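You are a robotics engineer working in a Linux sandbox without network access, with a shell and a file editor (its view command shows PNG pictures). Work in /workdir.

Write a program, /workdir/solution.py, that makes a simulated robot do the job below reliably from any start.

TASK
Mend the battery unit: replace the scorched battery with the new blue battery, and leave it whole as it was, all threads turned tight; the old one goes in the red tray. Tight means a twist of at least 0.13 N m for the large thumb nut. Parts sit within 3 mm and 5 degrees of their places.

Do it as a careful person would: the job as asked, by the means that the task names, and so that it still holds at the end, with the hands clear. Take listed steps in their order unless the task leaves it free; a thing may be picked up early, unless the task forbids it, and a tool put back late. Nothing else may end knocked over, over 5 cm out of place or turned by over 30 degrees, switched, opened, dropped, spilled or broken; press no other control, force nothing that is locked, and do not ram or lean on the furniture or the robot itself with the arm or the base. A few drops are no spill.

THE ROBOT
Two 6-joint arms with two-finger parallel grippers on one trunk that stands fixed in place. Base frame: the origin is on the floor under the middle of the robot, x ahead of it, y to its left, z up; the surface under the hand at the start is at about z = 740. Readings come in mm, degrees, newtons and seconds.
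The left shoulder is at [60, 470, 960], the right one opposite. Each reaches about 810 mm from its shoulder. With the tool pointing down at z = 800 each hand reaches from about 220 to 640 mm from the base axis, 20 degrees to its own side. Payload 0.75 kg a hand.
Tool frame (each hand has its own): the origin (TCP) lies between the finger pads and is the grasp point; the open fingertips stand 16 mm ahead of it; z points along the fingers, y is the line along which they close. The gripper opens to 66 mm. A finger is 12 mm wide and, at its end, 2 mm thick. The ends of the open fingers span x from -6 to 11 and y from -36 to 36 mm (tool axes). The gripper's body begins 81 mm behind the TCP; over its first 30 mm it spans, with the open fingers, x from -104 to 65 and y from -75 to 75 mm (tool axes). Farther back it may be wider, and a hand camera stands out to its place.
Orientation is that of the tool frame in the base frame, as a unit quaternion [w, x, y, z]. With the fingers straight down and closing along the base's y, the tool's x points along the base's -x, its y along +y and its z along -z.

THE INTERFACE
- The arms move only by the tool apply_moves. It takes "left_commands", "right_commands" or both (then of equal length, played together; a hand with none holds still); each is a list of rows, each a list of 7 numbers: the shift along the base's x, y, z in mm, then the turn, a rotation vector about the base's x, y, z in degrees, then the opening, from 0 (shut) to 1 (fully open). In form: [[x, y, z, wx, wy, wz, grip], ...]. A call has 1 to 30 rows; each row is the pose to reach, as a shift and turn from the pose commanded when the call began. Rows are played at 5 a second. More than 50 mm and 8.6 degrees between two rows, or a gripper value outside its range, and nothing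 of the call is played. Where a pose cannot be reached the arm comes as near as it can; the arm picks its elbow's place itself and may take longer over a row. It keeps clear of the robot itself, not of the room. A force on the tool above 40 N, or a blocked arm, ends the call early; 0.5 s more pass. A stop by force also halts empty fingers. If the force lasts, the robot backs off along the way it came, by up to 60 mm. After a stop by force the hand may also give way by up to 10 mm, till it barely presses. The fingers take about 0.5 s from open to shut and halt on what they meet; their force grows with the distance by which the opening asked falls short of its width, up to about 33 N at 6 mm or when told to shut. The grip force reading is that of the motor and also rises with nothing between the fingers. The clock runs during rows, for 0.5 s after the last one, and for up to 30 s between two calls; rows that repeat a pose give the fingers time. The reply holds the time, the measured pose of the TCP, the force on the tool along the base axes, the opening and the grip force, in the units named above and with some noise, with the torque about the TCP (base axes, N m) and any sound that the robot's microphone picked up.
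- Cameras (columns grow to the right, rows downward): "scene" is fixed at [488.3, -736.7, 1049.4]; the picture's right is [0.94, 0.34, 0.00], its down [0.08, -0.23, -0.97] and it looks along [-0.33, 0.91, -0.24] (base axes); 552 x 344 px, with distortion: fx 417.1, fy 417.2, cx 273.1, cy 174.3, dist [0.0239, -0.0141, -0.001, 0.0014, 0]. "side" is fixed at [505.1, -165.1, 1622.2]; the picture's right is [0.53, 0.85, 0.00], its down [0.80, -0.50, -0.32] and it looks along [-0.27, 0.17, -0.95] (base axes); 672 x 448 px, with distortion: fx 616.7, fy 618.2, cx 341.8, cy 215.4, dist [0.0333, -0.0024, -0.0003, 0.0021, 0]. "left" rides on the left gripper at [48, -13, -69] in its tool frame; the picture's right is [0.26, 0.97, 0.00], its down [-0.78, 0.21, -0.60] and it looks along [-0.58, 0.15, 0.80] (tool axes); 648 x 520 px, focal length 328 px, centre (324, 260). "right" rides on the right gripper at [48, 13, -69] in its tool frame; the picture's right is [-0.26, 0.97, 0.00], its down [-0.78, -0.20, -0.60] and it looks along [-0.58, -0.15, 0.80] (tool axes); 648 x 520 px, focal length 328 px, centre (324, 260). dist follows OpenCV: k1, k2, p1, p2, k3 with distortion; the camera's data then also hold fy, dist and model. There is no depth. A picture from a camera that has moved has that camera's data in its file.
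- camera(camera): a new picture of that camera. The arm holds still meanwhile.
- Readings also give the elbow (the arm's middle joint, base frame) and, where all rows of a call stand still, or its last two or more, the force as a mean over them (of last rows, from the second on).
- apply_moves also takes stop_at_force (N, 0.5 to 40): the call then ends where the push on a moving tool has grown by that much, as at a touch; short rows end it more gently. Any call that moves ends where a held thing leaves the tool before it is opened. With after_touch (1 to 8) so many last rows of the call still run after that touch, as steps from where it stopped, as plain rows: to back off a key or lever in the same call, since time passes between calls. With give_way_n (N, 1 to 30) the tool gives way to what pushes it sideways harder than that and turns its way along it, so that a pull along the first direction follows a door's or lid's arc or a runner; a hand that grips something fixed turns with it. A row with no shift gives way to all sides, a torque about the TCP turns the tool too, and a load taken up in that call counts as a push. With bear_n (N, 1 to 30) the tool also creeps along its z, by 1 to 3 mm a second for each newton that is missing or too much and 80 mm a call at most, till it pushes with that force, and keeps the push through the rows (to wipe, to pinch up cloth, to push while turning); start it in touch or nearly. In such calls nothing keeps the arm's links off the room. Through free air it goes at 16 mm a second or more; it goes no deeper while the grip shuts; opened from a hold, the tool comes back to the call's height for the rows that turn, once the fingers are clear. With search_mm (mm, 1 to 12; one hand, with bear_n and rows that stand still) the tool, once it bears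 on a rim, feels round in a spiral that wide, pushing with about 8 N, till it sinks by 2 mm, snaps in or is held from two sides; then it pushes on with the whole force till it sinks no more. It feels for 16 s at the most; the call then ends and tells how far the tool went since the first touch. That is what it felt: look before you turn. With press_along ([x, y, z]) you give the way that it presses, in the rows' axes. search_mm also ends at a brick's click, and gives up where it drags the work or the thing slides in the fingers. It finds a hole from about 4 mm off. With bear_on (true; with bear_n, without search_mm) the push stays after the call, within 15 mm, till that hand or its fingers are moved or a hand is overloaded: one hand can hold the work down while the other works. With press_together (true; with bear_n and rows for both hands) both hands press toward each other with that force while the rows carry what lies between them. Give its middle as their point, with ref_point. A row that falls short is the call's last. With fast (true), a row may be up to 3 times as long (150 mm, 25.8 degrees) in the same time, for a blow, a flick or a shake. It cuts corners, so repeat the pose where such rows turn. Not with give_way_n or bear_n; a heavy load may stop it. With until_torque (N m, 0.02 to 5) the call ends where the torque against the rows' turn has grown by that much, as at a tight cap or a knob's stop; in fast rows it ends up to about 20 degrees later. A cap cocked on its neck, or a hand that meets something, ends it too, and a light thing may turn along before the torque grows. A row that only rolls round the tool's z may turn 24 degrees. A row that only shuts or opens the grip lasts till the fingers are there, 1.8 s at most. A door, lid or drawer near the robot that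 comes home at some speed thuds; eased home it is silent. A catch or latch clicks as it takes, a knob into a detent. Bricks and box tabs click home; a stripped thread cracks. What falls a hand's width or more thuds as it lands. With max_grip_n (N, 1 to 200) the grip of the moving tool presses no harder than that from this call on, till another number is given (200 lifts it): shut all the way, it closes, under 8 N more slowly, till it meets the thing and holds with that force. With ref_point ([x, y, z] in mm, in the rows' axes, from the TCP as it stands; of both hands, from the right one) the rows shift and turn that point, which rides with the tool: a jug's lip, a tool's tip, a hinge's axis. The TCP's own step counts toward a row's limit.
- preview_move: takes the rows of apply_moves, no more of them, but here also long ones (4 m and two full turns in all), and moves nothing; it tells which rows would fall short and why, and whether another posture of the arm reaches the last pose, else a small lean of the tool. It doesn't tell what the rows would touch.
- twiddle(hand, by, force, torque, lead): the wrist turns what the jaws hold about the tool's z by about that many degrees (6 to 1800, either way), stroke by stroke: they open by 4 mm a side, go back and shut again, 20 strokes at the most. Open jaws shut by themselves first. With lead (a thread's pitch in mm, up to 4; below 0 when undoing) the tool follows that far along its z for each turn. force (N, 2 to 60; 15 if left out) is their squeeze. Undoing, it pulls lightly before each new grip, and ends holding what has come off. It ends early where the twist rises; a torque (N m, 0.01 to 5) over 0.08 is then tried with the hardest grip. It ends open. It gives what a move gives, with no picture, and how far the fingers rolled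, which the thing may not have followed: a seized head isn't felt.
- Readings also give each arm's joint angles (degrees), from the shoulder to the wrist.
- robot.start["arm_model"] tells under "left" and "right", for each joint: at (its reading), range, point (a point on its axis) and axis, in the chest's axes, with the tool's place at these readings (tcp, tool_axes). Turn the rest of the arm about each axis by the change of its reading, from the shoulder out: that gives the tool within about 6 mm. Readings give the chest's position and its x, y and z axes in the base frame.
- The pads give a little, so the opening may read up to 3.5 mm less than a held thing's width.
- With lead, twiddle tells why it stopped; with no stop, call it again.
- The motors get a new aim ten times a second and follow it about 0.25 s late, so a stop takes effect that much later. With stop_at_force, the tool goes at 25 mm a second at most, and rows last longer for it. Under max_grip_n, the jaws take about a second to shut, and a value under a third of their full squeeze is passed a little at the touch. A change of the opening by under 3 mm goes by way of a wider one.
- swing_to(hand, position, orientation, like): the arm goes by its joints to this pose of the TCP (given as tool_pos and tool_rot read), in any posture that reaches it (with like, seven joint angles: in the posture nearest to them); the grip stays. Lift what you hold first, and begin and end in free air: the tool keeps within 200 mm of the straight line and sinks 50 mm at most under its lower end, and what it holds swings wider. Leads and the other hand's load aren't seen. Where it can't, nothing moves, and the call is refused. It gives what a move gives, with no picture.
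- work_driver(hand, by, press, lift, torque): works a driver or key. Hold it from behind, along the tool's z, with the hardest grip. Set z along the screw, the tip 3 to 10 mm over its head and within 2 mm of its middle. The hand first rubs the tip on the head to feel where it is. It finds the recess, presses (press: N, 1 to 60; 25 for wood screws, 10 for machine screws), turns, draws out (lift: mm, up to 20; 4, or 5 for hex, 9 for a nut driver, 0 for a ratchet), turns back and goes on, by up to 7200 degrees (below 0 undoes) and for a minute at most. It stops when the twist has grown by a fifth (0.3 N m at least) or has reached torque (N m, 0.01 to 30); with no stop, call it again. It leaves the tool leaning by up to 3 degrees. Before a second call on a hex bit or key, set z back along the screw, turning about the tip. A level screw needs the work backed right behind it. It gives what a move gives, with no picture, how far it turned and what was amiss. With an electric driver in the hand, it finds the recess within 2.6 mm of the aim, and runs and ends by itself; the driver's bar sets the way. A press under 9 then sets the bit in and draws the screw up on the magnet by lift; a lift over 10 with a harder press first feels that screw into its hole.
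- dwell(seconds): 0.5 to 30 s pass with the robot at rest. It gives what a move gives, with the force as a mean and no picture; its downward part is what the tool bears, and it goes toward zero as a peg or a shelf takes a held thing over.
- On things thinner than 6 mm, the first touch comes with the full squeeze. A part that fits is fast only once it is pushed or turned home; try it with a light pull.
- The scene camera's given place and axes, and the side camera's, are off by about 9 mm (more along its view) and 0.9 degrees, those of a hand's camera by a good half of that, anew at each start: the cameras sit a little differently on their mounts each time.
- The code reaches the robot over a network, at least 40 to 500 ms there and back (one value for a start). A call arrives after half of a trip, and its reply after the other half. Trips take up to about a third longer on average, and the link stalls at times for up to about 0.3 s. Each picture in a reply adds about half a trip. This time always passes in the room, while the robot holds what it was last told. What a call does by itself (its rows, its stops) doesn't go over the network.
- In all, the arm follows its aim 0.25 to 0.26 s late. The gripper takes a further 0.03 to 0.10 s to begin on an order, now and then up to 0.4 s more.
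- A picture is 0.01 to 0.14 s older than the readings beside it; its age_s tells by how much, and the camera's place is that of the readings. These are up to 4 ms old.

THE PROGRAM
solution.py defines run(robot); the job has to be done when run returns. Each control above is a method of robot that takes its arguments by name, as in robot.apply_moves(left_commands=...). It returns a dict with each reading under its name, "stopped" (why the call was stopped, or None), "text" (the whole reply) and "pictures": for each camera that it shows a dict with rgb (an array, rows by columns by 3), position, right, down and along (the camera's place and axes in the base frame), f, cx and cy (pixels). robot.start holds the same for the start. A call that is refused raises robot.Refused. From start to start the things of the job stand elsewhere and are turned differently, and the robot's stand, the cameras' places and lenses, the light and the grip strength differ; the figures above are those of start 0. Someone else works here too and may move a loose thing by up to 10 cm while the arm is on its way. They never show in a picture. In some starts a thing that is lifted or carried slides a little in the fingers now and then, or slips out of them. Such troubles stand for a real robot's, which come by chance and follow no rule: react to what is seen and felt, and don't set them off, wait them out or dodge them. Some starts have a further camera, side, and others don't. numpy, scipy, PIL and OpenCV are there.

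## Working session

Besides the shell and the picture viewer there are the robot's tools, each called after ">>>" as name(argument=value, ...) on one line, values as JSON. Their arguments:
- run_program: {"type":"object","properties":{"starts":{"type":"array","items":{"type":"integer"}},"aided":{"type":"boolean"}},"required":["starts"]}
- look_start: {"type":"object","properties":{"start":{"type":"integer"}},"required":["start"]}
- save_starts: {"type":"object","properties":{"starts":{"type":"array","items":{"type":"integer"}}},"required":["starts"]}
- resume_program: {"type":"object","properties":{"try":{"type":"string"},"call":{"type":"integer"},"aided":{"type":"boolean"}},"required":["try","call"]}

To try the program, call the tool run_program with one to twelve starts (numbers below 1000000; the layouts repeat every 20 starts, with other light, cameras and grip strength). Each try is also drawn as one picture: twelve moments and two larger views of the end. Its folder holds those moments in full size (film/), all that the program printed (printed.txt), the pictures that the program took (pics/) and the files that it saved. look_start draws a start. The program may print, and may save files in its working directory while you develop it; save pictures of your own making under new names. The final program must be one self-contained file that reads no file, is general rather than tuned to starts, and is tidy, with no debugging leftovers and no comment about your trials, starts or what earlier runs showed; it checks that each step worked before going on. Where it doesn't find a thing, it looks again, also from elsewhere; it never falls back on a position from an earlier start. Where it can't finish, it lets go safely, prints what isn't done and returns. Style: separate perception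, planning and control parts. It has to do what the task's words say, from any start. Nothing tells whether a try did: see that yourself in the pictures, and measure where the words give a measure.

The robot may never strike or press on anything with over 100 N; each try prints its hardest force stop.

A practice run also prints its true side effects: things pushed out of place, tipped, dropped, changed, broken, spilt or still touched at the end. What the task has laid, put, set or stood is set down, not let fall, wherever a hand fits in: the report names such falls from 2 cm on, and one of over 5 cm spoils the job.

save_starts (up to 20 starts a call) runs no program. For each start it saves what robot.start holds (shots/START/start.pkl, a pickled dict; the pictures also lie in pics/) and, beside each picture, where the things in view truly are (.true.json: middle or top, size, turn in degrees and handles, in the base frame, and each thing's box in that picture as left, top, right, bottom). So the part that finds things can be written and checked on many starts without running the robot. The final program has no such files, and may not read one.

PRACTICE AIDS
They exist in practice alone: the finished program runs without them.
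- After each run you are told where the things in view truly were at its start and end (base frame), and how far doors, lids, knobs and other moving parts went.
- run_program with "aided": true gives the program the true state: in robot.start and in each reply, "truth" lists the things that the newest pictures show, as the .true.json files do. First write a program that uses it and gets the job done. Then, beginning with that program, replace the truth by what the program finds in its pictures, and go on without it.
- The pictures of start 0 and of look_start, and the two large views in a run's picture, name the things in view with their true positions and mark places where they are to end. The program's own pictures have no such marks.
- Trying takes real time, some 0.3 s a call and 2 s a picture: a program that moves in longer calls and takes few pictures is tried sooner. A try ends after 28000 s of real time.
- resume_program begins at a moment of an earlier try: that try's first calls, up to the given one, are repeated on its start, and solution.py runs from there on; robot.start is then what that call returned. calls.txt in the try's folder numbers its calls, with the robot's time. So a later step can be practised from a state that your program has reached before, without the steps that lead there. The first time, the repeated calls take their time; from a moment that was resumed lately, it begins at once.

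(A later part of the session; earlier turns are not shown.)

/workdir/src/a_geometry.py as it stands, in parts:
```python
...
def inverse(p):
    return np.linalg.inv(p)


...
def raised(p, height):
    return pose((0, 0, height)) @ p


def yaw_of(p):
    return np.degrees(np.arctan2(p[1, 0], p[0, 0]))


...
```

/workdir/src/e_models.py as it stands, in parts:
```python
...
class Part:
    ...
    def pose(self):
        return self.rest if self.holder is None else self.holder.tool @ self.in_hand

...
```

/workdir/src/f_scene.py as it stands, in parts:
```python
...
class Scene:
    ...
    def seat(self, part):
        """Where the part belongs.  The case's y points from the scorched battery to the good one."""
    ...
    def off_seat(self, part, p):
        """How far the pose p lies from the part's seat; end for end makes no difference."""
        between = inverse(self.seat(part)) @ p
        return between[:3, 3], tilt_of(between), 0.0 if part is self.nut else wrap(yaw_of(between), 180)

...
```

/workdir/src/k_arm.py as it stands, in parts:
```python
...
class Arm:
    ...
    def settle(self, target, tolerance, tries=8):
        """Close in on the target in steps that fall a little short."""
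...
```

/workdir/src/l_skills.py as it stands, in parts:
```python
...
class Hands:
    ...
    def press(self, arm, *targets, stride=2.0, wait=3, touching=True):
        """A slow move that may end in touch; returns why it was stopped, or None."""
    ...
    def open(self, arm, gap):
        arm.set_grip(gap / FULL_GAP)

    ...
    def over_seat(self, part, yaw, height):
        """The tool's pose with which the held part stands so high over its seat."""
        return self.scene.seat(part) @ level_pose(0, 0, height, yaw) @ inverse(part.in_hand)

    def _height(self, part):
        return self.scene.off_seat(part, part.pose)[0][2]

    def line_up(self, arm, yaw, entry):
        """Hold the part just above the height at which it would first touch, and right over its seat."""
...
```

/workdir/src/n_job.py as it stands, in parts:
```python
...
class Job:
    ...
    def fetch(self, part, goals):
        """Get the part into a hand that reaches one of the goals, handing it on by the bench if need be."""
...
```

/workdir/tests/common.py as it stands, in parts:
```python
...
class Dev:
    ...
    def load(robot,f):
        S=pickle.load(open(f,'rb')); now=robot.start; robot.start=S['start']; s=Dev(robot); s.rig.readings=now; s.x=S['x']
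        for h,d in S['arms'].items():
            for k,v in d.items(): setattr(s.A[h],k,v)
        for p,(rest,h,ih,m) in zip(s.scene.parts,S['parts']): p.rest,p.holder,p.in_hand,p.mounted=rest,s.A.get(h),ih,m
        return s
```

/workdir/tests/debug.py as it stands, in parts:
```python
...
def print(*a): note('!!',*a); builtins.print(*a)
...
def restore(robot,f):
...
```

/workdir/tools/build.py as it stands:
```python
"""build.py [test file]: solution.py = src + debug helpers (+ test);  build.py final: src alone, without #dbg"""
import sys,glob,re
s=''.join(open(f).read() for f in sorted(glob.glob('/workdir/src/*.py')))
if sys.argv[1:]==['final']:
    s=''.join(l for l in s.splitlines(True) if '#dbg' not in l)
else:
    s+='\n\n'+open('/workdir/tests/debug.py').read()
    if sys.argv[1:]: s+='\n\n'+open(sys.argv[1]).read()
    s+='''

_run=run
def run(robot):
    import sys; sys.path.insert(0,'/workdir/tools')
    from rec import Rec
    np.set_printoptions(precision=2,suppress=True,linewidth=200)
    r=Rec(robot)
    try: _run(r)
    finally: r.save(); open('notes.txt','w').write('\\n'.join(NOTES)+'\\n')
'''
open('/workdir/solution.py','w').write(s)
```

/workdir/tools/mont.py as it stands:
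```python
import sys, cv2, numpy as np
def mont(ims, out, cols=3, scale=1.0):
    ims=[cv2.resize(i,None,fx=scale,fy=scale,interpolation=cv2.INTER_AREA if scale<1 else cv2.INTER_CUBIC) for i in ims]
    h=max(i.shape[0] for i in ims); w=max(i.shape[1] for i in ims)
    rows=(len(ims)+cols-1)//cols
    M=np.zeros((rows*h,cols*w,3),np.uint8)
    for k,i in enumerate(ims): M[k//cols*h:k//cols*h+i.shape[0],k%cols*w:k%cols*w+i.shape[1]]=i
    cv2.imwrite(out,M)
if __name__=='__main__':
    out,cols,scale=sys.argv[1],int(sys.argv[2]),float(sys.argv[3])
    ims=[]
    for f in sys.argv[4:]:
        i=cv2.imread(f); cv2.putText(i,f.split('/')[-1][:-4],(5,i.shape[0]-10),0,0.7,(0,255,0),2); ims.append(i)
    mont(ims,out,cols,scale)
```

```bash
cd /workdir; cat > /tmp/z.py <<'E'
import pickle,sys,numpy as np
for run in sys.argv[1:]:
    L=pickle.load(open('/workdir/runs/'+run+'/log.pkl','rb'))
    print(run)
    for i,(n,k,r) in enumerate(L):
        if n=='camera' and (i>len(L)-110 or i<30):
            T={t['name']:t for t in r.get('truth') or []}
            nut=[t for k,t in T.items() if 'nut' in k]; c=T.get('battery unit case'); b=[t for k,t in T.items() if 'clamp' in k]
            if nut and c and b: print(i,nut[0].get('centre'),nut[0].get('yaw'),'| case',c.get('centre'),c.get('yaw'),'| bar',b[0].get('centre'),b[0].get('yaw'))
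    print(nut[0])
E
python3 /tmp/z.py 023_start1 023_start4
```

```text
023_start1
5 [415.0, 10.0, 789.0] -90.0 | case [415.0, 10.0, 765.0] -90.0 | bar [415.0, 10.0, 778.0] -90.0
7 [415.0, 10.0, 789.0] -90.0 | case [415.0, 10.0, 765.0] -90.0 | bar [415.0, 10.0, 778.0] -90.0
9 [415.0, 10.0, 789.0] -90.0 | case [415.0, 10.0, 765.0] -90.0 | bar [415.0, 10.0, 778.0] -90.0
13 [415.0, 10.0, 789.0] -90.0 | case [415.0, 10.0, 765.0] -90.0 | bar [415.0, 10.0, 778.0] -90.0
15 [415.0, 10.0, 789.0] -90.0 | case [415.0, 10.0, 765.0] -90.0 | bar [415.0, 10.0, 778.0] -90.0
17 [415.0, 10.0, 789.0] -90.0 | case [415.0, 10.0, 765.0] -90.0 | bar [415.0, 10.0, 778.0] -90.0
21 [415.0, 10.0, 789.0] -90.0 | case [415.0, 10.0, 765.0] -90.0 | bar [415.0, 10.0, 778.0] -90.0
24 [415.0, 10.0, 789.0] -90.0 | case [415.0, 10.0, 765.0] -90.0 | bar [415.0, 10.0, 778.0] -90.0
279 [415.0, 9.0, 790.0] -16.0 | case [415.0, 9.0, 765.0] -91.0 | bar [415.0, 8.0, 778.0] -91.0
287 [414.0, 9.0, 789.0] 28.0 | case [414.0, 9.0, 765.0] -92.0 | bar [414.0, 8.0, 778.0] -92.0
298 [414.0, 8.0, 789.0] 87.0 | case [414.0, 8.0, 765.0] -94.0 | bar [414.0, 7.0, 778.0] -94.0
306 [415.0, 9.0, 789.0] 81.0 | case [415.0, 9.0, 765.0] -96.0 | bar [416.0, 8.0, 778.0] -96.0
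314 [419.0, 19.0, 789.0] 5.0 | case [419.0, 19.0, 765.0] -141.0 | bar [419.0, 18.0, 778.0] -141.0
327 [416.0, 26.0, 789.0] 5.0 | case [416.0, 26.0, 765.0] -142.0 | bar [416.0, 26.0, 778.0] -142.0
330 [416.0, 26.0, 789.0] 5.0 | case [416.0, 26.0, 765.0] -142.0 | bar [416.0, 26.0, 778.0] -142.0
345 [415.0, 28.0, 789.0] 3.0 | case [415.0, 28.0, 765.0] -143.0 | bar [415.0, 27.0, 778.0] -143.0
349 [415.0, 28.0, 789.0] 3.0 | case [415.0, 28.0, 765.0] -143.0 | bar [415.0, 27.0, 778.0] -143.0
365 [415.0, 30.0, 789.0] 0.0 | case [415.0, 30.0, 765.0] -145.0 | bar [414.0, 29.0, 778.0] -145.0
369 [415.0, 30.0, 789.0] 0.0 | case [415.0, 30.0, 765.0] -145.0 | bar [414.0, 29.0, 778.0] -145.0
381 [414.0, 31.0, 789.0] -1.0 | case [414.0, 31.0, 765.0] -146.0 | bar [414.0, 30.0, 778.0] -146.0
{'name': 'large thumb nut', 'centre': [414.0, 31.0, 789.0], 'size': [24.0, 24.0, 12.0], 'yaw': -1.0, 'tilt': 0, 'foot_top_z': [783.0, 795.0]}
023_start4
5 [465.0, -40.0, 789.0] -90.0 | case [465.0, -40.0, 765.0] -90.0 | bar [465.0, -40.0, 778.0] -90.0
7 [465.0, -40.0, 789.0] -90.0 | case [465.0, -40.0, 765.0] -90.0 | bar [465.0, -40.0, 778.0] -90.0
9 [465.0, -40.0, 789.0] -90.0 | case [465.0, -40.0, 765.0] -90.0 | bar [465.0, -40.0, 778.0] -90.0
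13 [465.0, -40.0, 789.0] -90.0 | case [465.0, -40.0, 765.0] -90.0 | bar [465.0, -40.0, 778.0] -90.0
15 [465.0, -40.0, 789.0] -90.0 | case [465.0, -40.0, 765.0] -90.0 | bar [465.0, -40.0, 778.0] -90.0
17 [465.0, -40.0, 789.0] -90.0 | case [465.0, -40.0, 765.0] -90.0 | bar [465.0, -40.0, 778.0] -90.0
19 [465.0, -40.0, 789.0] -90.0 | case [465.0, -40.0, 765.0] -90.0 | bar [465.0, -40.0, 778.0] -90.0
22 [465.0, -40.0, 789.0] -90.0 | case [465.0, -40.0, 765.0] -90.0 | bar [465.0, -40.0, 778.0] -90.0
194 [355.0, -83.0, 746.0] -56.0 | case [465.0, -41.0, 765.0] -90.0 | bar [463.0, -41.0, 798.0] -89.0
204 [355.0, -83.0, 746.0] -56.0 | case [465.0, -41.0, 765.0] -90.0 | bar [465.0, -40.0, 778.0] -90.0
207 [355.0, -83.0, 746.0] -56.0 | case [465.0, -41.0, 765.0] -90.0 | bar [465.0, -40.0, 778.0] -90.0
209 [355.0, -83.0, 746.0] -56.0 | case [465.0, -41.0, 765.0] -90.0 | bar [465.0, -40.0, 778.0] -90.0
215 [355.0, -81.0, 781.0] -65.0 | case [465.0, -41.0, 765.0] -90.0 | bar [465.0, -40.0, 778.0] -90.0
218 [463.0, -41.0, 802.0] 49.0 | case [465.0, -41.0, 765.0] -90.0 | bar [465.0, -40.0, 778.0] -90.0
224 [464.0, -41.0, 798.0] 49.0 | case [465.0, -41.0, 765.0] -90.0 | bar [465.0, -40.0, 778.0] -90.0
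237 [465.0, -41.0, 793.0] 82.0 | case [465.0, -41.0, 765.0] -90.0 | bar [465.0, -40.0, 778.0] -90.0
246 [465.0, -41.0, 792.0] 124.0 | case [465.0, -41.0, 765.0] -91.0 | bar [465.0, -40.0, 778.0] -91.0
254 [465.0, -41.0, 792.0] 167.0 | case [465.0, -41.0, 765.0] -91.0 | bar [465.0, -41.0, 778.0] -91.0
262 [464.0, -41.0, 791.0] -154.0 | case [464.0, -41.0, 765.0] -91.0 | bar [465.0, -41.0, 778.0] -91.0
270 [464.0, -41.0, 790.0] -123.0 | case [464.0, -41.0, 765.0] -91.0 | bar [465.0, -41.0, 778.0] -91.0
278 [464.0, -41.0, 789.0] -97.0 | case [464.0, -41.0, 765.0] -91.0 | bar [465.0, -41.0, 778.0] -91.0
286 [460.0, -43.0, 789.0] -32.0 | case [460.0, -43.0, 765.0] -101.0 | bar [461.0, -43.0, 778.0] -101.0
298 [457.0, -43.0, 789.0] -36.0 | case [457.0, -43.0, 765.0] -104.0 | bar [458.0, -43.0, 778.0] -104.0
{'name': 'large thumb nut', 'centre': [457.0, -43.0, 789.0], 'size': [24.0, 24.0, 12.0], 'yaw': -36.0, 'tilt': 0, 'foot_top_z': [783.0, 795.0]}
```

```bash
cd /workdir; cat > tests/s2.py <<'E'
def run(robot):
    job=restore(robot,'/workdir/runs/023_start1/snap_169.pkl'); h=job.hands; sc=job.scene; part=sc.bar
    move=job.fetch(part,job.planner.seat(part)); arm=move.arm
    yaw=180.0*round(yaw_of(inverse(sc.seat(part))@move.goal)/180); entry=17
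    for d in ((2,0),(0,-2),(-2,1.5),(1,2.5),(-1.5,-1.5),(2,-2),(-2.5,0),(0,2.5)):
        h.line_up(arm,yaw,17)
        h.press(arm,sc.seat(part)@pose((*d,0))@inverse(sc.seat(part))@h.over_seat(part,yaw,entry+3))
        h.press(arm,sc.seat(part)@pose((*d,0))@inverse(sc.seat(part))@h.over_seat(part,yaw,entry-5))
        tr=[sc.off_seat(part,part.pose)[0].round(1).tolist()]
        for k in range(12):
            if h._height(part)<entry-2.5: break
            arm.settle(h.over_seat(part,yaw,h._height(part)-1.0),(0.3,0.3,0.9,0.8,0.8,0.35),1)
            tr.append(sc.off_seat(part,part.pose)[0].round(1).tolist())
        print(d,tr)
        h.press(arm,raised(arm.tool,26-h._height(part)),stride=3)
    print([(t['centre'],t['yaw']) for t in h.rig.robot.log[-1][2]['truth'] if 'case' in t['name']])
E
python3 tools/build.py tests/s2.py
```

```text
(no output)
```

>>> resume_program(try="023_start1", call=169, aided=true)

```text
start 1: the program ran to its end; ended at 652 s after 166 calls; force stops 0; side effects: bu bar is still touched; picture: runs/025_start1/film.png
truly, at the start (base frame, mm): blue battery middle [415.0, 44.0, 763.0], turned -90.0 degrees; blue battery middle [421.0, 207.0, 749.0], turned -166.0 degrees; yellow clamp bar middle [415.0, 10.0, 778.0], turned -90.0 degrees; large thumb nut middle [415.0, 10.0, 789.0], turned -90.0 degrees; scorched battery middle [415.0, -24.0, 763.0], turned -90.0 degrees; red tray top [360.0, -160.0, 744.0], turned -110.0 degrees; red tray middle [360.0, -160.0, 753.0], turned -110.0 degrees; battery unit case middle [415.0, 10.0, 765.0], turned -90.0 degrees; insulating tape middle [545.0, 90.0, 749.0], turned -90.0 degrees; steel parts dish middle [620.0, 200.0, 761.0], turned -90.0 degrees; tester's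 TEST key middle [574.0, 357.0, 764.0], slid to -0.0 (shut 0.0, open 2.0); cell tester's contact clip middle [565.0, 383.0, 770.0], turned to -0.0 degrees (shut 0.0, open 100.0); red plug middle [451.0, -360.0, 746.0], turned -90.0 degrees
truly, at the end (base frame, mm): blue battery middle [414.0, 44.0, 763.0], turned -90.0 degrees; blue battery middle [415.0, -24.0, 763.0], turned -90.0 degrees; yellow clamp bar middle [414.0, 10.0, 803.0], turned -90.0 degrees; large thumb nut middle [311.0, 86.0, 746.0], turned -48.0 degrees; scorched battery middle [362.0, -158.0, 753.0], turned -110.0 degrees; red tray top [360.0, -160.0, 744.0], turned -110.0 degrees; battery unit case middle [414.0, 11.0, 765.0], turned -90.0 degrees; insulating tape middle [545.0, 90.0, 749.0], turned -90.0 degrees; red tray middle [360.0, -160.0, 753.0], turned -110.0 degrees; parts bin middle [640.0, -50.0, 802.0], turned -90.0 degrees; red lead middle [365.0, -410.0, 743.0]; steel parts dish middle [620.0, 200.0, 761.0], turned -90.0 degrees; red plug middle [451.0, -360.0, 746.0], turned -90.0 degrees; used adapter board middle [695.0, -35.0, 748.0], turned -104.0 degrees; pencil middle [635.0, -195.0, 744.0], turned 8.0 degrees; red plug middle [451.0, -460.0, 746.0], turned -90.0 degrees
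truly, parts that move: tester's TEST key slides from 0 (shut) to 2 (open) mm: -0 at the start, -0 to -0 on the way, -0 at the end; cell tester's contact clip turns from 0 (shut) to 100 (open) degrees: -0 at the start, -0 to -0 on the way, -0 at the end
(2, 0) [[1.5, -1.9, 16.4], [1.5, -1.9, 16.4], [1.1, -1.1, 16.4], [0.2, -0.2, 16.4], [-0.4, 2.3, 16.3], [-0.9, 2.1, 16.1], [-0.9, 1.6, 12.9]]
(0, -2) [[1.2, -3.9, 16.3], [0.5, -2.4, 16.1], [0.4, -2.0, 16.0], [-0.4, -0.2, 16.2], [-0.5, -0.1, 16.2], [-0.6, 0.2, 16.2], [-0.9, 2.4, 14.4]]
(-2, 1.5) [[-1.0, 0.3, 18.0], [-0.6, -0.7, 16.4], [-0.3, -0.7, 16.5], [-0.2, 0.8, 17.8], [0.6, 0.0, 18.3], [0.7, 0.0, 18.3], [-0.1, 0.7, 16.4], [0.1, 0.6, 16.8], [0.2, -0.3, 17.4], [0.3, -0.3, 17.6], [0.3, -0.4, 17.8], [-0.1, -0.3, 16.5], [-0.2, -0.2, 16.6]]
(1, 2.5) [[2.0, 1.8, 16.7], [2.0, 1.6, 16.8], [2.1, 1.5, 16.8], [2.1, 1.3, 16.7], [2.0, 1.3, 16.6], [-1.2, 0.9, 14.1]]
(-1.5, -1.5) [[-0.7, -1.2, 16.4], [-0.6, -1.4, 16.5], [-0.7, -1.4, 16.4], [-0.7, -1.2, 16.5], [-0.6, -1.2, 16.4], [-0.7, -0.7, 16.5], [-0.6, -0.6, 16.5], [-0.6, -0.5, 16.3], [-0.5, -0.5, 16.5], [-0.4, -0.5, 16.5], [-0.3, -0.4, 16.6], [-0.1, -0.3, 16.6], [0.6, 1.7, 15.8]]
(2, -2) [[2.5, -3.4, 16.3], [-0.3, -0.3, 16.3], [-0.3, -0.4, 16.3], [-0.2, -0.4, 16.3], [-0.2, -0.5, 16.3], [-0.0, -0.5, 16.3], [-0.0, -0.5, 16.3], [-0.3, 0.9, 14.7], [0.1, 0.7, 14.2]]
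(-2.5, 0) [[-0.9, 2.0, 11.2]]
(0, 2.5) [[2.2, 1.2, 16.6], [2.2, 1.2, 16.6], [2.2, 1.1, 16.7], [2.2, 1.1, 16.5], [1.7, 1.2, 16.6], [-0.3, 0.1, 16.4], [-0.6, 0.4, 15.9], [-0.8, 0.6, 15.5], [-0.6, 0.7, 15.3], [-0.5, 0.6, 15.1], [-0.3, 0.6, 15.0], [-0.0, 0.7, 12.3]]
[([414.0, 11.0, 765.0], -90.0)]
```

```bash
cd /workdir; cat > tests/s2.py <<'E'
def run(robot):
    job=restore(robot,'/workdir/runs/023_start1/snap_169.pkl'); h=job.hands; sc=job.scene; part=sc.bar
    move=job.fetch(part,job.planner.seat(part)); arm=move.arm
    yaw=180.0*round(yaw_of(inverse(sc.seat(part))@move.goal)/180); entry=17
    for n,d in enumerate(((0,0),(0,0),(0,-1),(1,0),(0,0),(-2,2),(0,2.5),(-2,0))):
        h.line_up(arm,yaw,17)
        off=lambda e: sc.seat(part)@pose((*e,0))@inverse(sc.seat(part))
        h.press(arm,off(d)@h.over_seat(part,yaw,entry-5))
        tr=[sc.off_seat(part,part.pose)[0].round(1).tolist()]
        for k in range(14):
            if h._height(part)<entry-2.5: break
            a=np.radians(150*k+70*n); r=2.5
            h.press(arm,off(np.array(d)+r*np.array([np.cos(a),np.sin(a)]))@h.over_seat(part,yaw,entry-5),stride=1.5,wait=2)
            tr.append(sc.off_seat(part,part.pose)[0].round(1).tolist())
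        print(d,tr)
        h.press(arm,raised(arm.tool,26-h._height(part)),stride=3)
    print([(t['centre'],t['yaw']) for t in h.rig.robot.log[-1][2]['truth'] if 'case' in t['name']])
E
python3 tools/build.py tests/s2.py
```

```text
(no output)
```

>>> resume_program(try="023_start1", call=169, aided=true)

```text
start 1: the program ran to its end; ended at 567 s after 110 calls; force stops 0; side effects: bu bar is still touched; picture: runs/026_start1/film.png
truly, at the start (base frame, mm): blue battery middle [415.0, 44.0, 763.0], turned -90.0 degrees; blue battery middle [421.0, 207.0, 749.0], turned -166.0 degrees; yellow clamp bar middle [415.0, 10.0, 778.0], turned -90.0 degrees; large thumb nut middle [415.0, 10.0, 789.0], turned -90.0 degrees; scorched battery middle [415.0, -24.0, 763.0], turned -90.0 degrees; red tray top [360.0, -160.0, 744.0], turned -110.0 degrees; red tray middle [360.0, -160.0, 753.0], turned -110.0 degrees; battery unit case middle [415.0, 10.0, 765.0], turned -90.0 degrees; insulating tape middle [545.0, 90.0, 749.0], turned -90.0 degrees; steel parts dish middle [620.0, 200.0, 761.0], turned -90.0 degrees; tester's TEST key middle [574.0, 357.0, 764.0], slid to -0.0 (shut 0.0, open 2.0); cell tester's contact clip middle [565.0, 383.0, 770.0], turned to -0.0 degrees (shut 0.0, open 100.0); red plug middle [451.0, -360.0, 746.0], turned -90.0 degrees
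truly, at the end (base frame, mm): blue battery middle [414.0, 45.0, 763.0], turned -90.0 degrees; blue battery middle [414.0, -23.0, 763.0], turned -90.0 degrees; yellow clamp bar middle [412.0, 13.0, 802.0], turned -90.0 degrees; large thumb nut middle [311.0, 86.0, 746.0], turned -48.0 degrees; scorched battery middle [362.0, -158.0, 753.0], turned -110.0 degrees; red tray top [360.0, -160.0, 744.0], turned -110.0 degrees; battery unit case middle [414.0, 11.0, 765.0], turned -90.0 degrees; insulating tape middle [545.0, 90.0, 749.0], turned -90.0 degrees; red tray middle [360.0, -160.0, 753.0], turned -110.0 degrees; parts bin middle [640.0, -50.0, 802.0], turned -90.0 degrees; red lead middle [365.0, -410.0, 743.0]; steel parts dish middle [620.0, 200.0, 761.0], turned -90.0 degrees; red plug middle [451.0, -360.0, 746.0], turned -90.0 degrees; used adapter board middle [695.0, -35.0, 748.0], turned -104.0 degrees; pencil middle [635.0, -195.0, 744.0], turned 8.0 degrees; red plug middle [451.0, -460.0, 746.0], turned -90.0 degrees
truly, parts that move: tester's TEST key slides from 0 (shut) to 2 (open) mm: -0 at the start, -0 to -0 on the way, -0 at the end; cell tester's contact clip turns from 0 (shut) to 100 (open) degrees: -0 at the start, -0 to -0 on the way, -0 at the end
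(0, 0) [[-0.8, 2.5, 5.3]]
(0, 0) [[0.6, 1.0, 10.7]]
(0, -1) [[1.2, -2.2, 16.4], [-0.6, -0.5, 16.4], [2.6, -4.4, 16.4], [-0.0, -0.6, 16.5], [0.9, -1.7, 16.5], [1.8, -3.5, 16.4], [0.4, -1.0, 16.4], [1.6, -4.0, 16.4], [-0.3, -1.2, 16.3], [1.1, -3.3, 16.4], [1.0, -3.1, 16.4], [0.7, -2.6, 16.4], [1.9, -4.2, 16.2], [-0.2, -1.5, 16.4], [2.0, -4.2, 16.2]]
(1, 0) [[-0.0, 1.7, 11.3]]
(0, 0) [[-0.6, 2.2, 9.3]]
(-2, 2) [[-1.3, 1.7, 13.9]]
(0, 2.5) [[-1.2, 2.3, 12.0]]
(-2, 0) [[-0.1, -1.2, 16.3], [-1.4, 2.4, 12.5]]
[([414.0, 11.0, 765.0], -90.0)]
```

```bash
cd /workdir; cat tools/at.py tools/dev.py; grep -n -A4 "^look" runs/026_start1/notes.txt | cut -c1-170 | sed -n 1,60p; ls runs/026_start1/pics | tail -20
```

```text
"""at.py run call...: pictures of these calls with the fit of a part (from the truth) drawn in"""
from dev import *
L,P=load_run('runs/'+sys.argv[1]); F={i:p['file'] for i,c,p,l,t in P}
ims=[]
for a in sys.argv[2:]:
    im=cv2.imread(F[int(a)]); cv2.putText(im,a,(5,510),0,0.8,(0,255,0),2); ims.append(im)
mont(ims,'view/a.jpg',3 if len(ims)>4 or len(ims)==3 else 2,.65 if len(ims)>2 else 1)
import sys,glob,json,pickle,os
sys.path.insert(0,'/workdir/tools')
import numpy as np, cv2
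np.set_printoptions(precision=2,suppress=True,linewidth=220)
from mont import mont
def load_src(g):
    for f in sorted(glob.glob('/workdir/src/*.py')): exec(compile(open(f).read(),f,'exec'),g)
def load_run(run):
    """list of (call number, camera name, picture dict, latest readings, truth)"""
    L=pickle.load(open(run+'/log.pkl','rb'))
    F=[f for f in sorted(glob.glob(run+'/pics/*.png'),key=lambda f:int(os.path.basename(f).split('_')[0])) if not os.path.basename(f).startswith('000_')]
    out=[];last=L[0][2];k=0
    for i,(n,kw,r) in enumerate(L):
        if 'left_tool_pos' in r: last=r
        if i and r.get('pictures'):
            for c,p in r['pictures'].items():
                p=dict(p); assert F[k].endswith(c+'.png'),(F[k],c); p['rgb']=cv2.imread(F[k])[...,::-1]; p['file']=F[k]; k+=1
                out.append((i,c,p,last,r.get('truth')))
    return L,out
class FakeRobot:
    class Refused(Exception): pass
    def __init__(s,start): s.start=start; s.log=[0]
def replay(g,run):
    """job, and sights of all pictures of a run (arm error zero, mounts from the last snapshot)"""
    L,P=load_run(run); job=g['Job'](FakeRobot(L[0][2])); A={a.side:a for a in job.arms}
    F=sorted(glob.glob(run+'/snap_*.pkl'),key=lambda f:int(f.split('_')[-1][:-4]))
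    if F:
        for a,d in zip(job.arms,pickle.load(open(F[-1],'rb'))['arms']): a.mount=d['mount']
    S={}
    for i,c,p,last,t in P:
        job.hands.rig.readings=last; S[i]=g['Sight'](g['View'](p),A[c]); S[i].file=p['file']; S[i].truth=t
    return job,S,L
def overlay(g,job,sight,parts,im=None):
    im=cv2.imread(sight.file) if im is None else im
    for part in parts:
        o=job.scene._outline(sight,job.scene._placed(part,part.pose))
        for x,y in sight.view.project(g['carry'](g['inverse'](sight.camera),o.points)):
            if 0<=x<2000 and 0<=y<2000: cv2.circle(im,(int(x*16),int(y*16)),12,(0,255,0),-1,cv2.LINE_AA,4)
    return im
2:look left clamp bar call 5
3-    fit case 0.00 0 [0. 0. 0. 0. 0. 0.] [1.61 1.2  1.71] 0.00
4-    fit clamp bar 0.95 146 [-0.29 -0.55  0.09 -0.16  0.03 -0.03] [0.08 0.4  0.45] 0.33
5:look left clamp bar call 7
6-    fit case 0.00 0 [0. 0. 0. 0. 0. 0.] [1.55 1.15 1.56] 0.00
7-    fit clamp bar 0.96 149 [ 0.12 -0.06 -0.28  0.03 -0.06 -0.09] [0.07 0.34 0.29] 0.39
8-at clamp bar [ 0.66 -0.11 -0.13 -0.07 -0.57  0.24]
9:look left clamp bar call 15
10-    fit clamp bar 0.94 129 [-0.12  0.31 -0.01 -0.25 -0.28  0.14] [0.08 0.45 0.27] 0.17
11-    fit case 0.00 0 [0. 0. 0. 0. 0. 0.] [1.54 1.15 1.39] 0.00
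12-in hand [ 2.15  0.12 12.39] [-0.01 -0.39] 27.40
13:look left case call 17
14-    fit clamp bar 0.94 128 [ 0.06 -0.34  0.47 -0.44 -0.06  0.06] [0.09 0.47 0.3 ] 0.24
15-    fit case 1.00 114 [ 0.    0.79  0.24  0.15  0.09 -0.13] [0.11 0.15 0.16] 0.87
16:look left case call 20
17-    fit clamp bar 0.93 128 [ 0.02  0.07 -0.09  0.02 -0.11 -0.  ] [0.09 0.46 0.3 ] 0.05
18-    fit case 1.00 127 [ 0.12  0.1  -0.06  0.1   0.01  0.02] [0.08 0.15 0.14] 0.57
19-line up [ 0.05 -0.37  0.9  -0.23  0.16  0.07]
20-!! (0 0) [[-0.8, 2.5, 5.3]]
21:look left case call 24
22-    fit clamp bar 0.94 129 [-0.01 -0.01  0.05 -0.04  0.04  0.  ] [0.09 0.49 0.29] 0.03
23-    fit case 1.00 113 [-0.17  0.14  0.05  0.03  0.08 -0.01] [0.1  0.16 0.15] 0.35
24:look left case call 28
25-    fit clamp bar 0.94 129 [-0.01 -0.02 -0.07  0.07 -0.01 -0.01] [0.09 0.46 0.3 ] 0.03
26-    fit case 1.00 126 [ 0.05  0.04 -0.01  0.05  0.05 -0.03] [0.08 0.16 0.14] 0.31
27-line up [-0.19 -0.05 -1.26 -0.3   0.15  0.05]
28-!! (0 0) [[0.6, 1.0, 10.7]]
29:look left case call 32
30-    fit clamp bar 0.94 128 [ 0.01 -0.04  0.08 -0.05 -0.01  0.02] [0.09 0.46 0.3 ] 0.04
31-    fit case 1.00 114 [-0.02 -0.18 -0.04 -0.05  0.03 -0.03] [0.1  0.16 0.14] 0.27
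32:look left case call 38
33-    fit clamp bar 0.94 129 [ 0.01  0.05 -0.01  0.01 -0.21 -0.01] [0.09 0.47 0.3 ] 0.07
34-    fit case 0.99 130 [ 0.04  0.26  0.15  0.05 -0.04  0.05] [0.08 0.14 0.13] 0.86
35-line up [ 0.52 -0.67  0.93 -0.27  0.35 -0.04]
36-!! (0 -1) [[1.2, -2.2, 16.4], [-0.6, -0.5, 16.4], [2.6, -4.4, 16.4], [-0.0, -0.6, 16.5], [0.9, -1.7, 16.5], [1.8, -3.5, 16.4], [0.4, -1.0, 16.4], [1.6, -4.0, 16.4], [-
37:look left case call 60
38-    fit clamp bar 0.93 127 [-0.02  0.01  0.07 -0.    0.15 -0.01] [0.09 0.5  0.3 ] 0.06
39-    fit case 1.00 115 [-0.12  0.07 -0.12  0.01  0.   -0.03] [0.1  0.17 0.15] 0.36
40:look left case call 64
41-    fit clamp bar 0.94 129 [ 0.03 -0.02 -0.1   0.1   0.01 -0.  ] [0.09 0.45 0.29] 0.05
42-    fit case 1.00 127 [ 0.11 -0.07  0.03  0.02 -0.01  0.03] [0.08 0.15 0.13] 0.40
43-line up [-0.29 -0.49 -0.02 -0.07 -0.22 -0.11]
44-!! (1 0) [[-0.0, 1.7, 11.3]]
45:look left case call 70
46-    fit clamp bar 0.94 129 [-0.01  0.12  0.03 -0.09  0.02  0.03] [0.09 0.51 0.3 ] 0.05
47-    fit case 0.99 114 [ 0.15 -0.    0.01 -0.02  0.1  -0.03] [0.1  0.16 0.15] 0.39
48:look left case call 76
49-    fit clamp bar 0.93 127 [ 0.02 -0.01 -0.05  0.06 -0.21 -0.03] [0.09 0.48 0.3 ] 0.08
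50-    fit case 1.00 130 [ 0.03 -0.06  0.08  0.01 -0.06 -0.01] [0.08 0.14 0.13] 0.32
51-line up [ 0.54 -0.99  3.09 -0.68  0.12  0.24]
52-!! (0 0) [[-0.6, 2.2, 9.3]]
53:look left case call 83
54-    fit clamp bar 0.94 129 [-0.02 -0.09  0.35 -0.25  0.13 -0.  ] [0.09 0.55 0.29] 0.15
55-    fit case 0.99 114 [-0.31  0.28 -0.21  0.02  0.02  0.06] [0.1  0.16 0.15] 0.63
56:look left case call 89
57-    fit clamp bar 0.94 128 [-0.   -0.09 -0.29  0.29  0.05  0.02] [0.09 0.46 0.3 ] 0.14
58-    fit case 1.00 126 [ 0.19  0.27  0.09  0.02  0.09 -0.02] [0.09 0.15 0.14] 0.93
59-line up [ 0.01  0.91 -0.21 -0.11 -0.28 -0.42]
60-!! (-2 2) [[-1.3, 1.7, 13.9]]
61:look left case call 96
274_left.json
274_left.png
278_left.json
278_left.png
285_left.json
285_left.png
291_left.json
291_left.png
299_left.json
299_left.png
305_left.json
305_left.png
312_left.json
312_left.png
315_left.json
315_left.png
320_left.json
320_left.png
324_left.json
324_left.png
```

```bash
cd /workdir; python3 -c "
import cv2
im=cv2.imread('runs/026_start1/pics/320_left.png'); cv2.imwrite('view/a.jpg',cv2.resize(im,None,fx=1.7,fy=1.7,interpolation=cv2.INTER_CUBIC))"; cat runs/026_start1/pics/320_left.json | head -30; cat src/c_view.py
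```

```text
{"position": [430.9, -32.0, 877.1], "right": [-0.9652, -0.2614, 0.0031], "down": [-0.2006, 0.748, 0.6327], "along": [-0.1677, 0.6102, -0.7743], "f": 327.9, "cx": 324.0, "cy": 260.0, "age_s": 0.025}

# ======================================================================================
# Perception: pictures and outlines
# ======================================================================================

# Colour mixes in which a surface stands out from what lies around it.
TONES = {
    "yellow": (0.5, 0.5, -1.0),
    "blue": (-0.7, -0.3, 1.0),
    "brown": (0.1, 1.9, -2.0),
    "red": (1.0, -0.5, -0.5),
    "dark": (-0.33, -0.34, -0.33),
    "light": (0.5, 0.5, 0.0),
    "metal": (0.0, 0.0, 0.0),    # mirrors what is around it: any step in colour counts
}
HUES = {"yellow": (49, 9), "blue": (215, 20), "brown": (29, 12), "red": (0, 11)}    # middle, half width


class View:
    """One picture, white-balanced on the bench, with its lens."""

    def __init__(self, picture):
        rgb = np.ascontiguousarray(picture["rgb"], dtype=np.float32)
        self.rgb = rgb / self._white(rgb)
        self.height, self.width = rgb.shape[:2]
        self.focal = np.array([picture["f"], picture.get("fy", picture["f"])], float)
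        self.centre = np.array([picture["cx"], picture["cy"]], float) - 0.5
        self.distortion = np.array(picture.get("dist", np.zeros(5)), float)
        axes = np.array([picture["right"], picture["down"], picture["along"]], float).T
        self.stated_pose = pose(picture["position"], Rotation.from_matrix(axes).as_matrix())

    @staticmethod
    def _white(rgb):
        pixels = rgb[::4, ::4].reshape(-1, 3)
        top, low = pixels.max(1), pixels.min(1)
        pale = pixels[(low > 0.6 * top) & (top > 50)]
        if len(pale) < 200:
            return np.full(3, 200.0, np.float32)
        brightness = pale.sum(1)
        return pale[brightness >= np.percentile(brightness, 50)].mean(0)

    @cached_property
    def smooth(self):
        return cv2.GaussianBlur(self.rgb, (0, 0), 1.5)

    @cached_property
    def colours(self):
        """For each name, how far each pixel is of that kind (0 to 1)."""
        hue, saturation, value = cv2.split(cv2.cvtColor(cv2.GaussianBlur(self.rgb, (0, 0), 0.8), cv2.COLOR_RGB2HSV))
        vivid = ramp(saturation, 0.22, 0.38) * ramp(value, 0.14, 0.24)
        maps = {name: vivid * ramp(np.abs(wrap(hue - middle)), half + 5, half) for name, (middle, half) in HUES.items()}
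        level = cv2.GaussianBlur(np.log(value + 0.15), (0, 0), 0.8)
        edge = ramp(np.hypot(*np.gradient(level)), 0.015, 0.04)
        pale = ramp(value, 0.25, 0.4) * ramp(saturation, 0.32, 0.2)
        return dict(maps, vivid=vivid, dark=ramp(value, 0.8, 0.6) * (1 - vivid), pale=pale, edge=edge,
                    bare=pale * (1 - edge))

    def project(self, points):
        """Pixels of points given in the camera's frame."""
        flat = points[..., :2] / np.maximum(points[..., 2:], 1.0)
        if self.distortion.any():
            k1, k2, p1, p2, k3 = self.distortion
            x, y = np.clip(flat[..., 0], -2, 2), np.clip(flat[..., 1], -2, 2)
            r2 = x * x + y * y
            radial = 1 + r2 * (k1 + r2 * (k2 + r2 * k3))
            flat = np.stack([x * radial + 2 * p1 * x * y + p2 * (r2 + 2 * x * x),
                             y * radial + 2 * p2 * x * y + p1 * (r2 + 2 * y * y)], -1)
        return flat * self.focal + self.centre

    def rays(self, pixels):
        """Directions in the camera's frame of the given pixels."""
        flat = (np.asarray(pixels, float).reshape(-1, 2) - self.centre) / self.focal
        if self.distortion.any():
            flat = cv2.undistortPoints(flat[:, None], np.eye(3), self.distortion)[:, 0]
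        return np.c_[flat, np.ones(len(flat))]

    def contains(self, pixels, margin=0.0):
        return ((pixels[..., 0] >= margin) & (pixels[..., 0] <= self.width - 1 - margin)
                & (pixels[..., 1] >= margin) & (pixels[..., 1] <= self.height - 1 - margin))

    def sample(self, pixels, image=None):
        """Colours at a rows x columns x 2 array of pixels."""
        return cv2.remap(self.rgb if image is None else image, pixels.astype(np.float32), None,
                         cv2.INTER_LINEAR, borderMode=cv2.BORDER_REPLICATE)


class Outline:
    """Points on the edges of a body: each with the edge's direction, the way out of the
    surface, the tone of that surface and how far the edge is trusted."""

    def __init__(self, points=(), along=(), out=(), tone=(0, 0, 0), trust=1.0):
        self.points = np.array(points, float).reshape(-1, 3)
        shape = self.points.shape
        self.along = np.broadcast_to(np.reshape(along, (-1, 3)), shape)
        self.out = np.broadcast_to(np.reshape(out, (-1, 3)), shape)
        self.tone = np.broadcast_to(TONES[tone] if isinstance(tone, str) else tone, shape)
        self.trust = np.broadcast_to(trust, shape[:1])

    def __len__(self):
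        return len(self.points)

    def __getitem__(self, chosen):
        return Outline(self.points[chosen], self.along[chosen], self.out[chosen],
                       self.tone[chosen], self.trust[chosen])

    def placed(self, p, trust=1.0):
        return Outline(carry(p, self.points), self.along @ p[:3, :3].T, self.out @ p[:3, :3].T,
                       self.tone, self.trust * trust)

    @staticmethod
    def joined(parts):
        parts = list(parts) + [Outline()]
        return Outline(*(np.concatenate([getattr(part, name) for part in parts])
                         for name in ("points", "along", "out", "tone", "trust")))


def line_outline(start, end, out, tone, trust=1.0, spacing=2.0):
    start, end = np.array(start, float), np.array(end, float)
    count = max(2, int(length(end - start) / spacing))
    share = (np.arange(count) + 0.5) / count
    return Outline(start + share[:, None] * (end - start), unit(end - start), out, tone, trust)


def ring_outline(centre, radius, tone, trust=1.0, count=16):
    """A level circle whose inside has the tone."""
    angles = np.arange(count) * 2 * np.pi / count
    out = np.c_[np.cos(angles), np.sin(angles), np.zeros(count)]
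    return Outline(centre + radius * out, np.cross((0, 0, 1), out), out, tone, trust)


def rectangle_outline(centre, half, tone, trust=1.0, corner=1.0):
    """A level rectangle whose inside has the tone."""
    parts = []
    for axis in (0, 1):
        run = np.eye(3)[1 - axis] * (half[1 - axis] - corner)
        for sign in (-1, 1):
            out = np.eye(3)[axis] * sign
            middle = centre + out * half[axis]
            parts.append(line_outline(middle - run, middle + run, out, tone, trust))
    return Outline.joined(parts)


def box_outline(eye, half, rounding, tone, trust=1.0, foot_trust=1.0):
    """The contour of a box with rounded edges around the origin, as seen from the eye."""
    core = np.array(half, float) - rounding
    parts = []
    for axis in range(3):
        a, b = (axis + 1) % 3, (axis + 2) % 3
        run = np.eye(3)[axis] * max(core[axis] - 0.7, 0.5)
        for sign_a, sign_b in ((-1, -1), (-1, 1), (1, -1), (1, 1)):
            if (eye[a] * sign_a > half[a]) == (eye[b] * sign_b > half[b]):
                continue
            middle = np.zeros(3)
            middle[a], middle[b] = sign_a * core[a], sign_b * core[b]
            out = unit(np.cross(run, eye - middle))
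            out *= np.sign(out @ middle)
            weight = trust * (foot_trust if middle[2] < 0 else 1.0)
            if weight > 0:
                edge = middle + rounding * out
                parts.append(line_outline(edge - run, edge + run, out, tone, weight))
    return Outline.joined(parts)


def image_normals(view, outline):
    """Pixels of an outline given in the camera's frame, and its outward normals there."""
    pixels = view.project(outline.points)
    run = unit(view.project(outline.points + 0.2 * outline.along) - pixels)
    normals = np.c_[run[:, 1], -run[:, 0]]
    outward = view.project(outline.points + 0.2 * outline.out) - pixels
    return pixels, normals * np.sign((normals * outward).sum(1))[:, None]


def fall_in_tone(change, tones):
    """How much of each tone there is in a change of colour."""
    return np.where(tones.any(-1), (change * tones).sum(-1), 0.7 * np.linalg.norm(change, axis=-1))


def find_edges(view, pixels, normals, tones, reach):
    """Search across each edge for the step in tone.  Returns how many pixels farther out it
    lies and how clear it is (0 to 1)."""
    steps = np.arange(-reach - 2, reach + 2.01, 0.5)
    across = pixels[:, None] + normals[:, None] * steps[:, None]
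    sideways = np.c_[-normals[:, 1], normals[:, 0]][:, None]
    colours = sum(view.sample(across + shift * sideways) for shift in (-1.0, 0.0, 1.0)) / 3
    smooth = cv2.GaussianBlur(colours, (7, 1), 1.2)
    fall = fall_in_tone(smooth[:, :-6] - smooth[:, 6:], tones[:, None])
    brightness = np.maximum(colours[:, :-6].max(2), colours[:, 6:].max(2))
    steps = steps[3:-3]
    contrast = fall / (brightness + 0.3)
    best = np.argmax(contrast * np.exp(-0.5 * (steps / (0.9 * reach + 0.5)) ** 2), 1)
    rows = np.arange(len(best))
    for _ in range(3):
        best = np.clip(best, 1, len(steps) - 2)
        best += np.argmax(fall[rows[:, None], best[:, None] + (-1, 0, 1)], 1) - 1
    inside = (best > 0) & (best < len(steps) - 1)
    best = np.clip(best, 1, len(steps) - 2)
    before, peak, after = (fall[rows, best + k] for k in (-1, 0, 1))
    fine = np.clip(0.5 * (after - before) / np.maximum(2 * peak - before - after, 1e-6), -1, 1)
    clarity = np.clip((contrast[rows, best] - 0.035) / 0.12, 0, 1) * inside
    return steps[best] + 0.5 * fine, clarity
```

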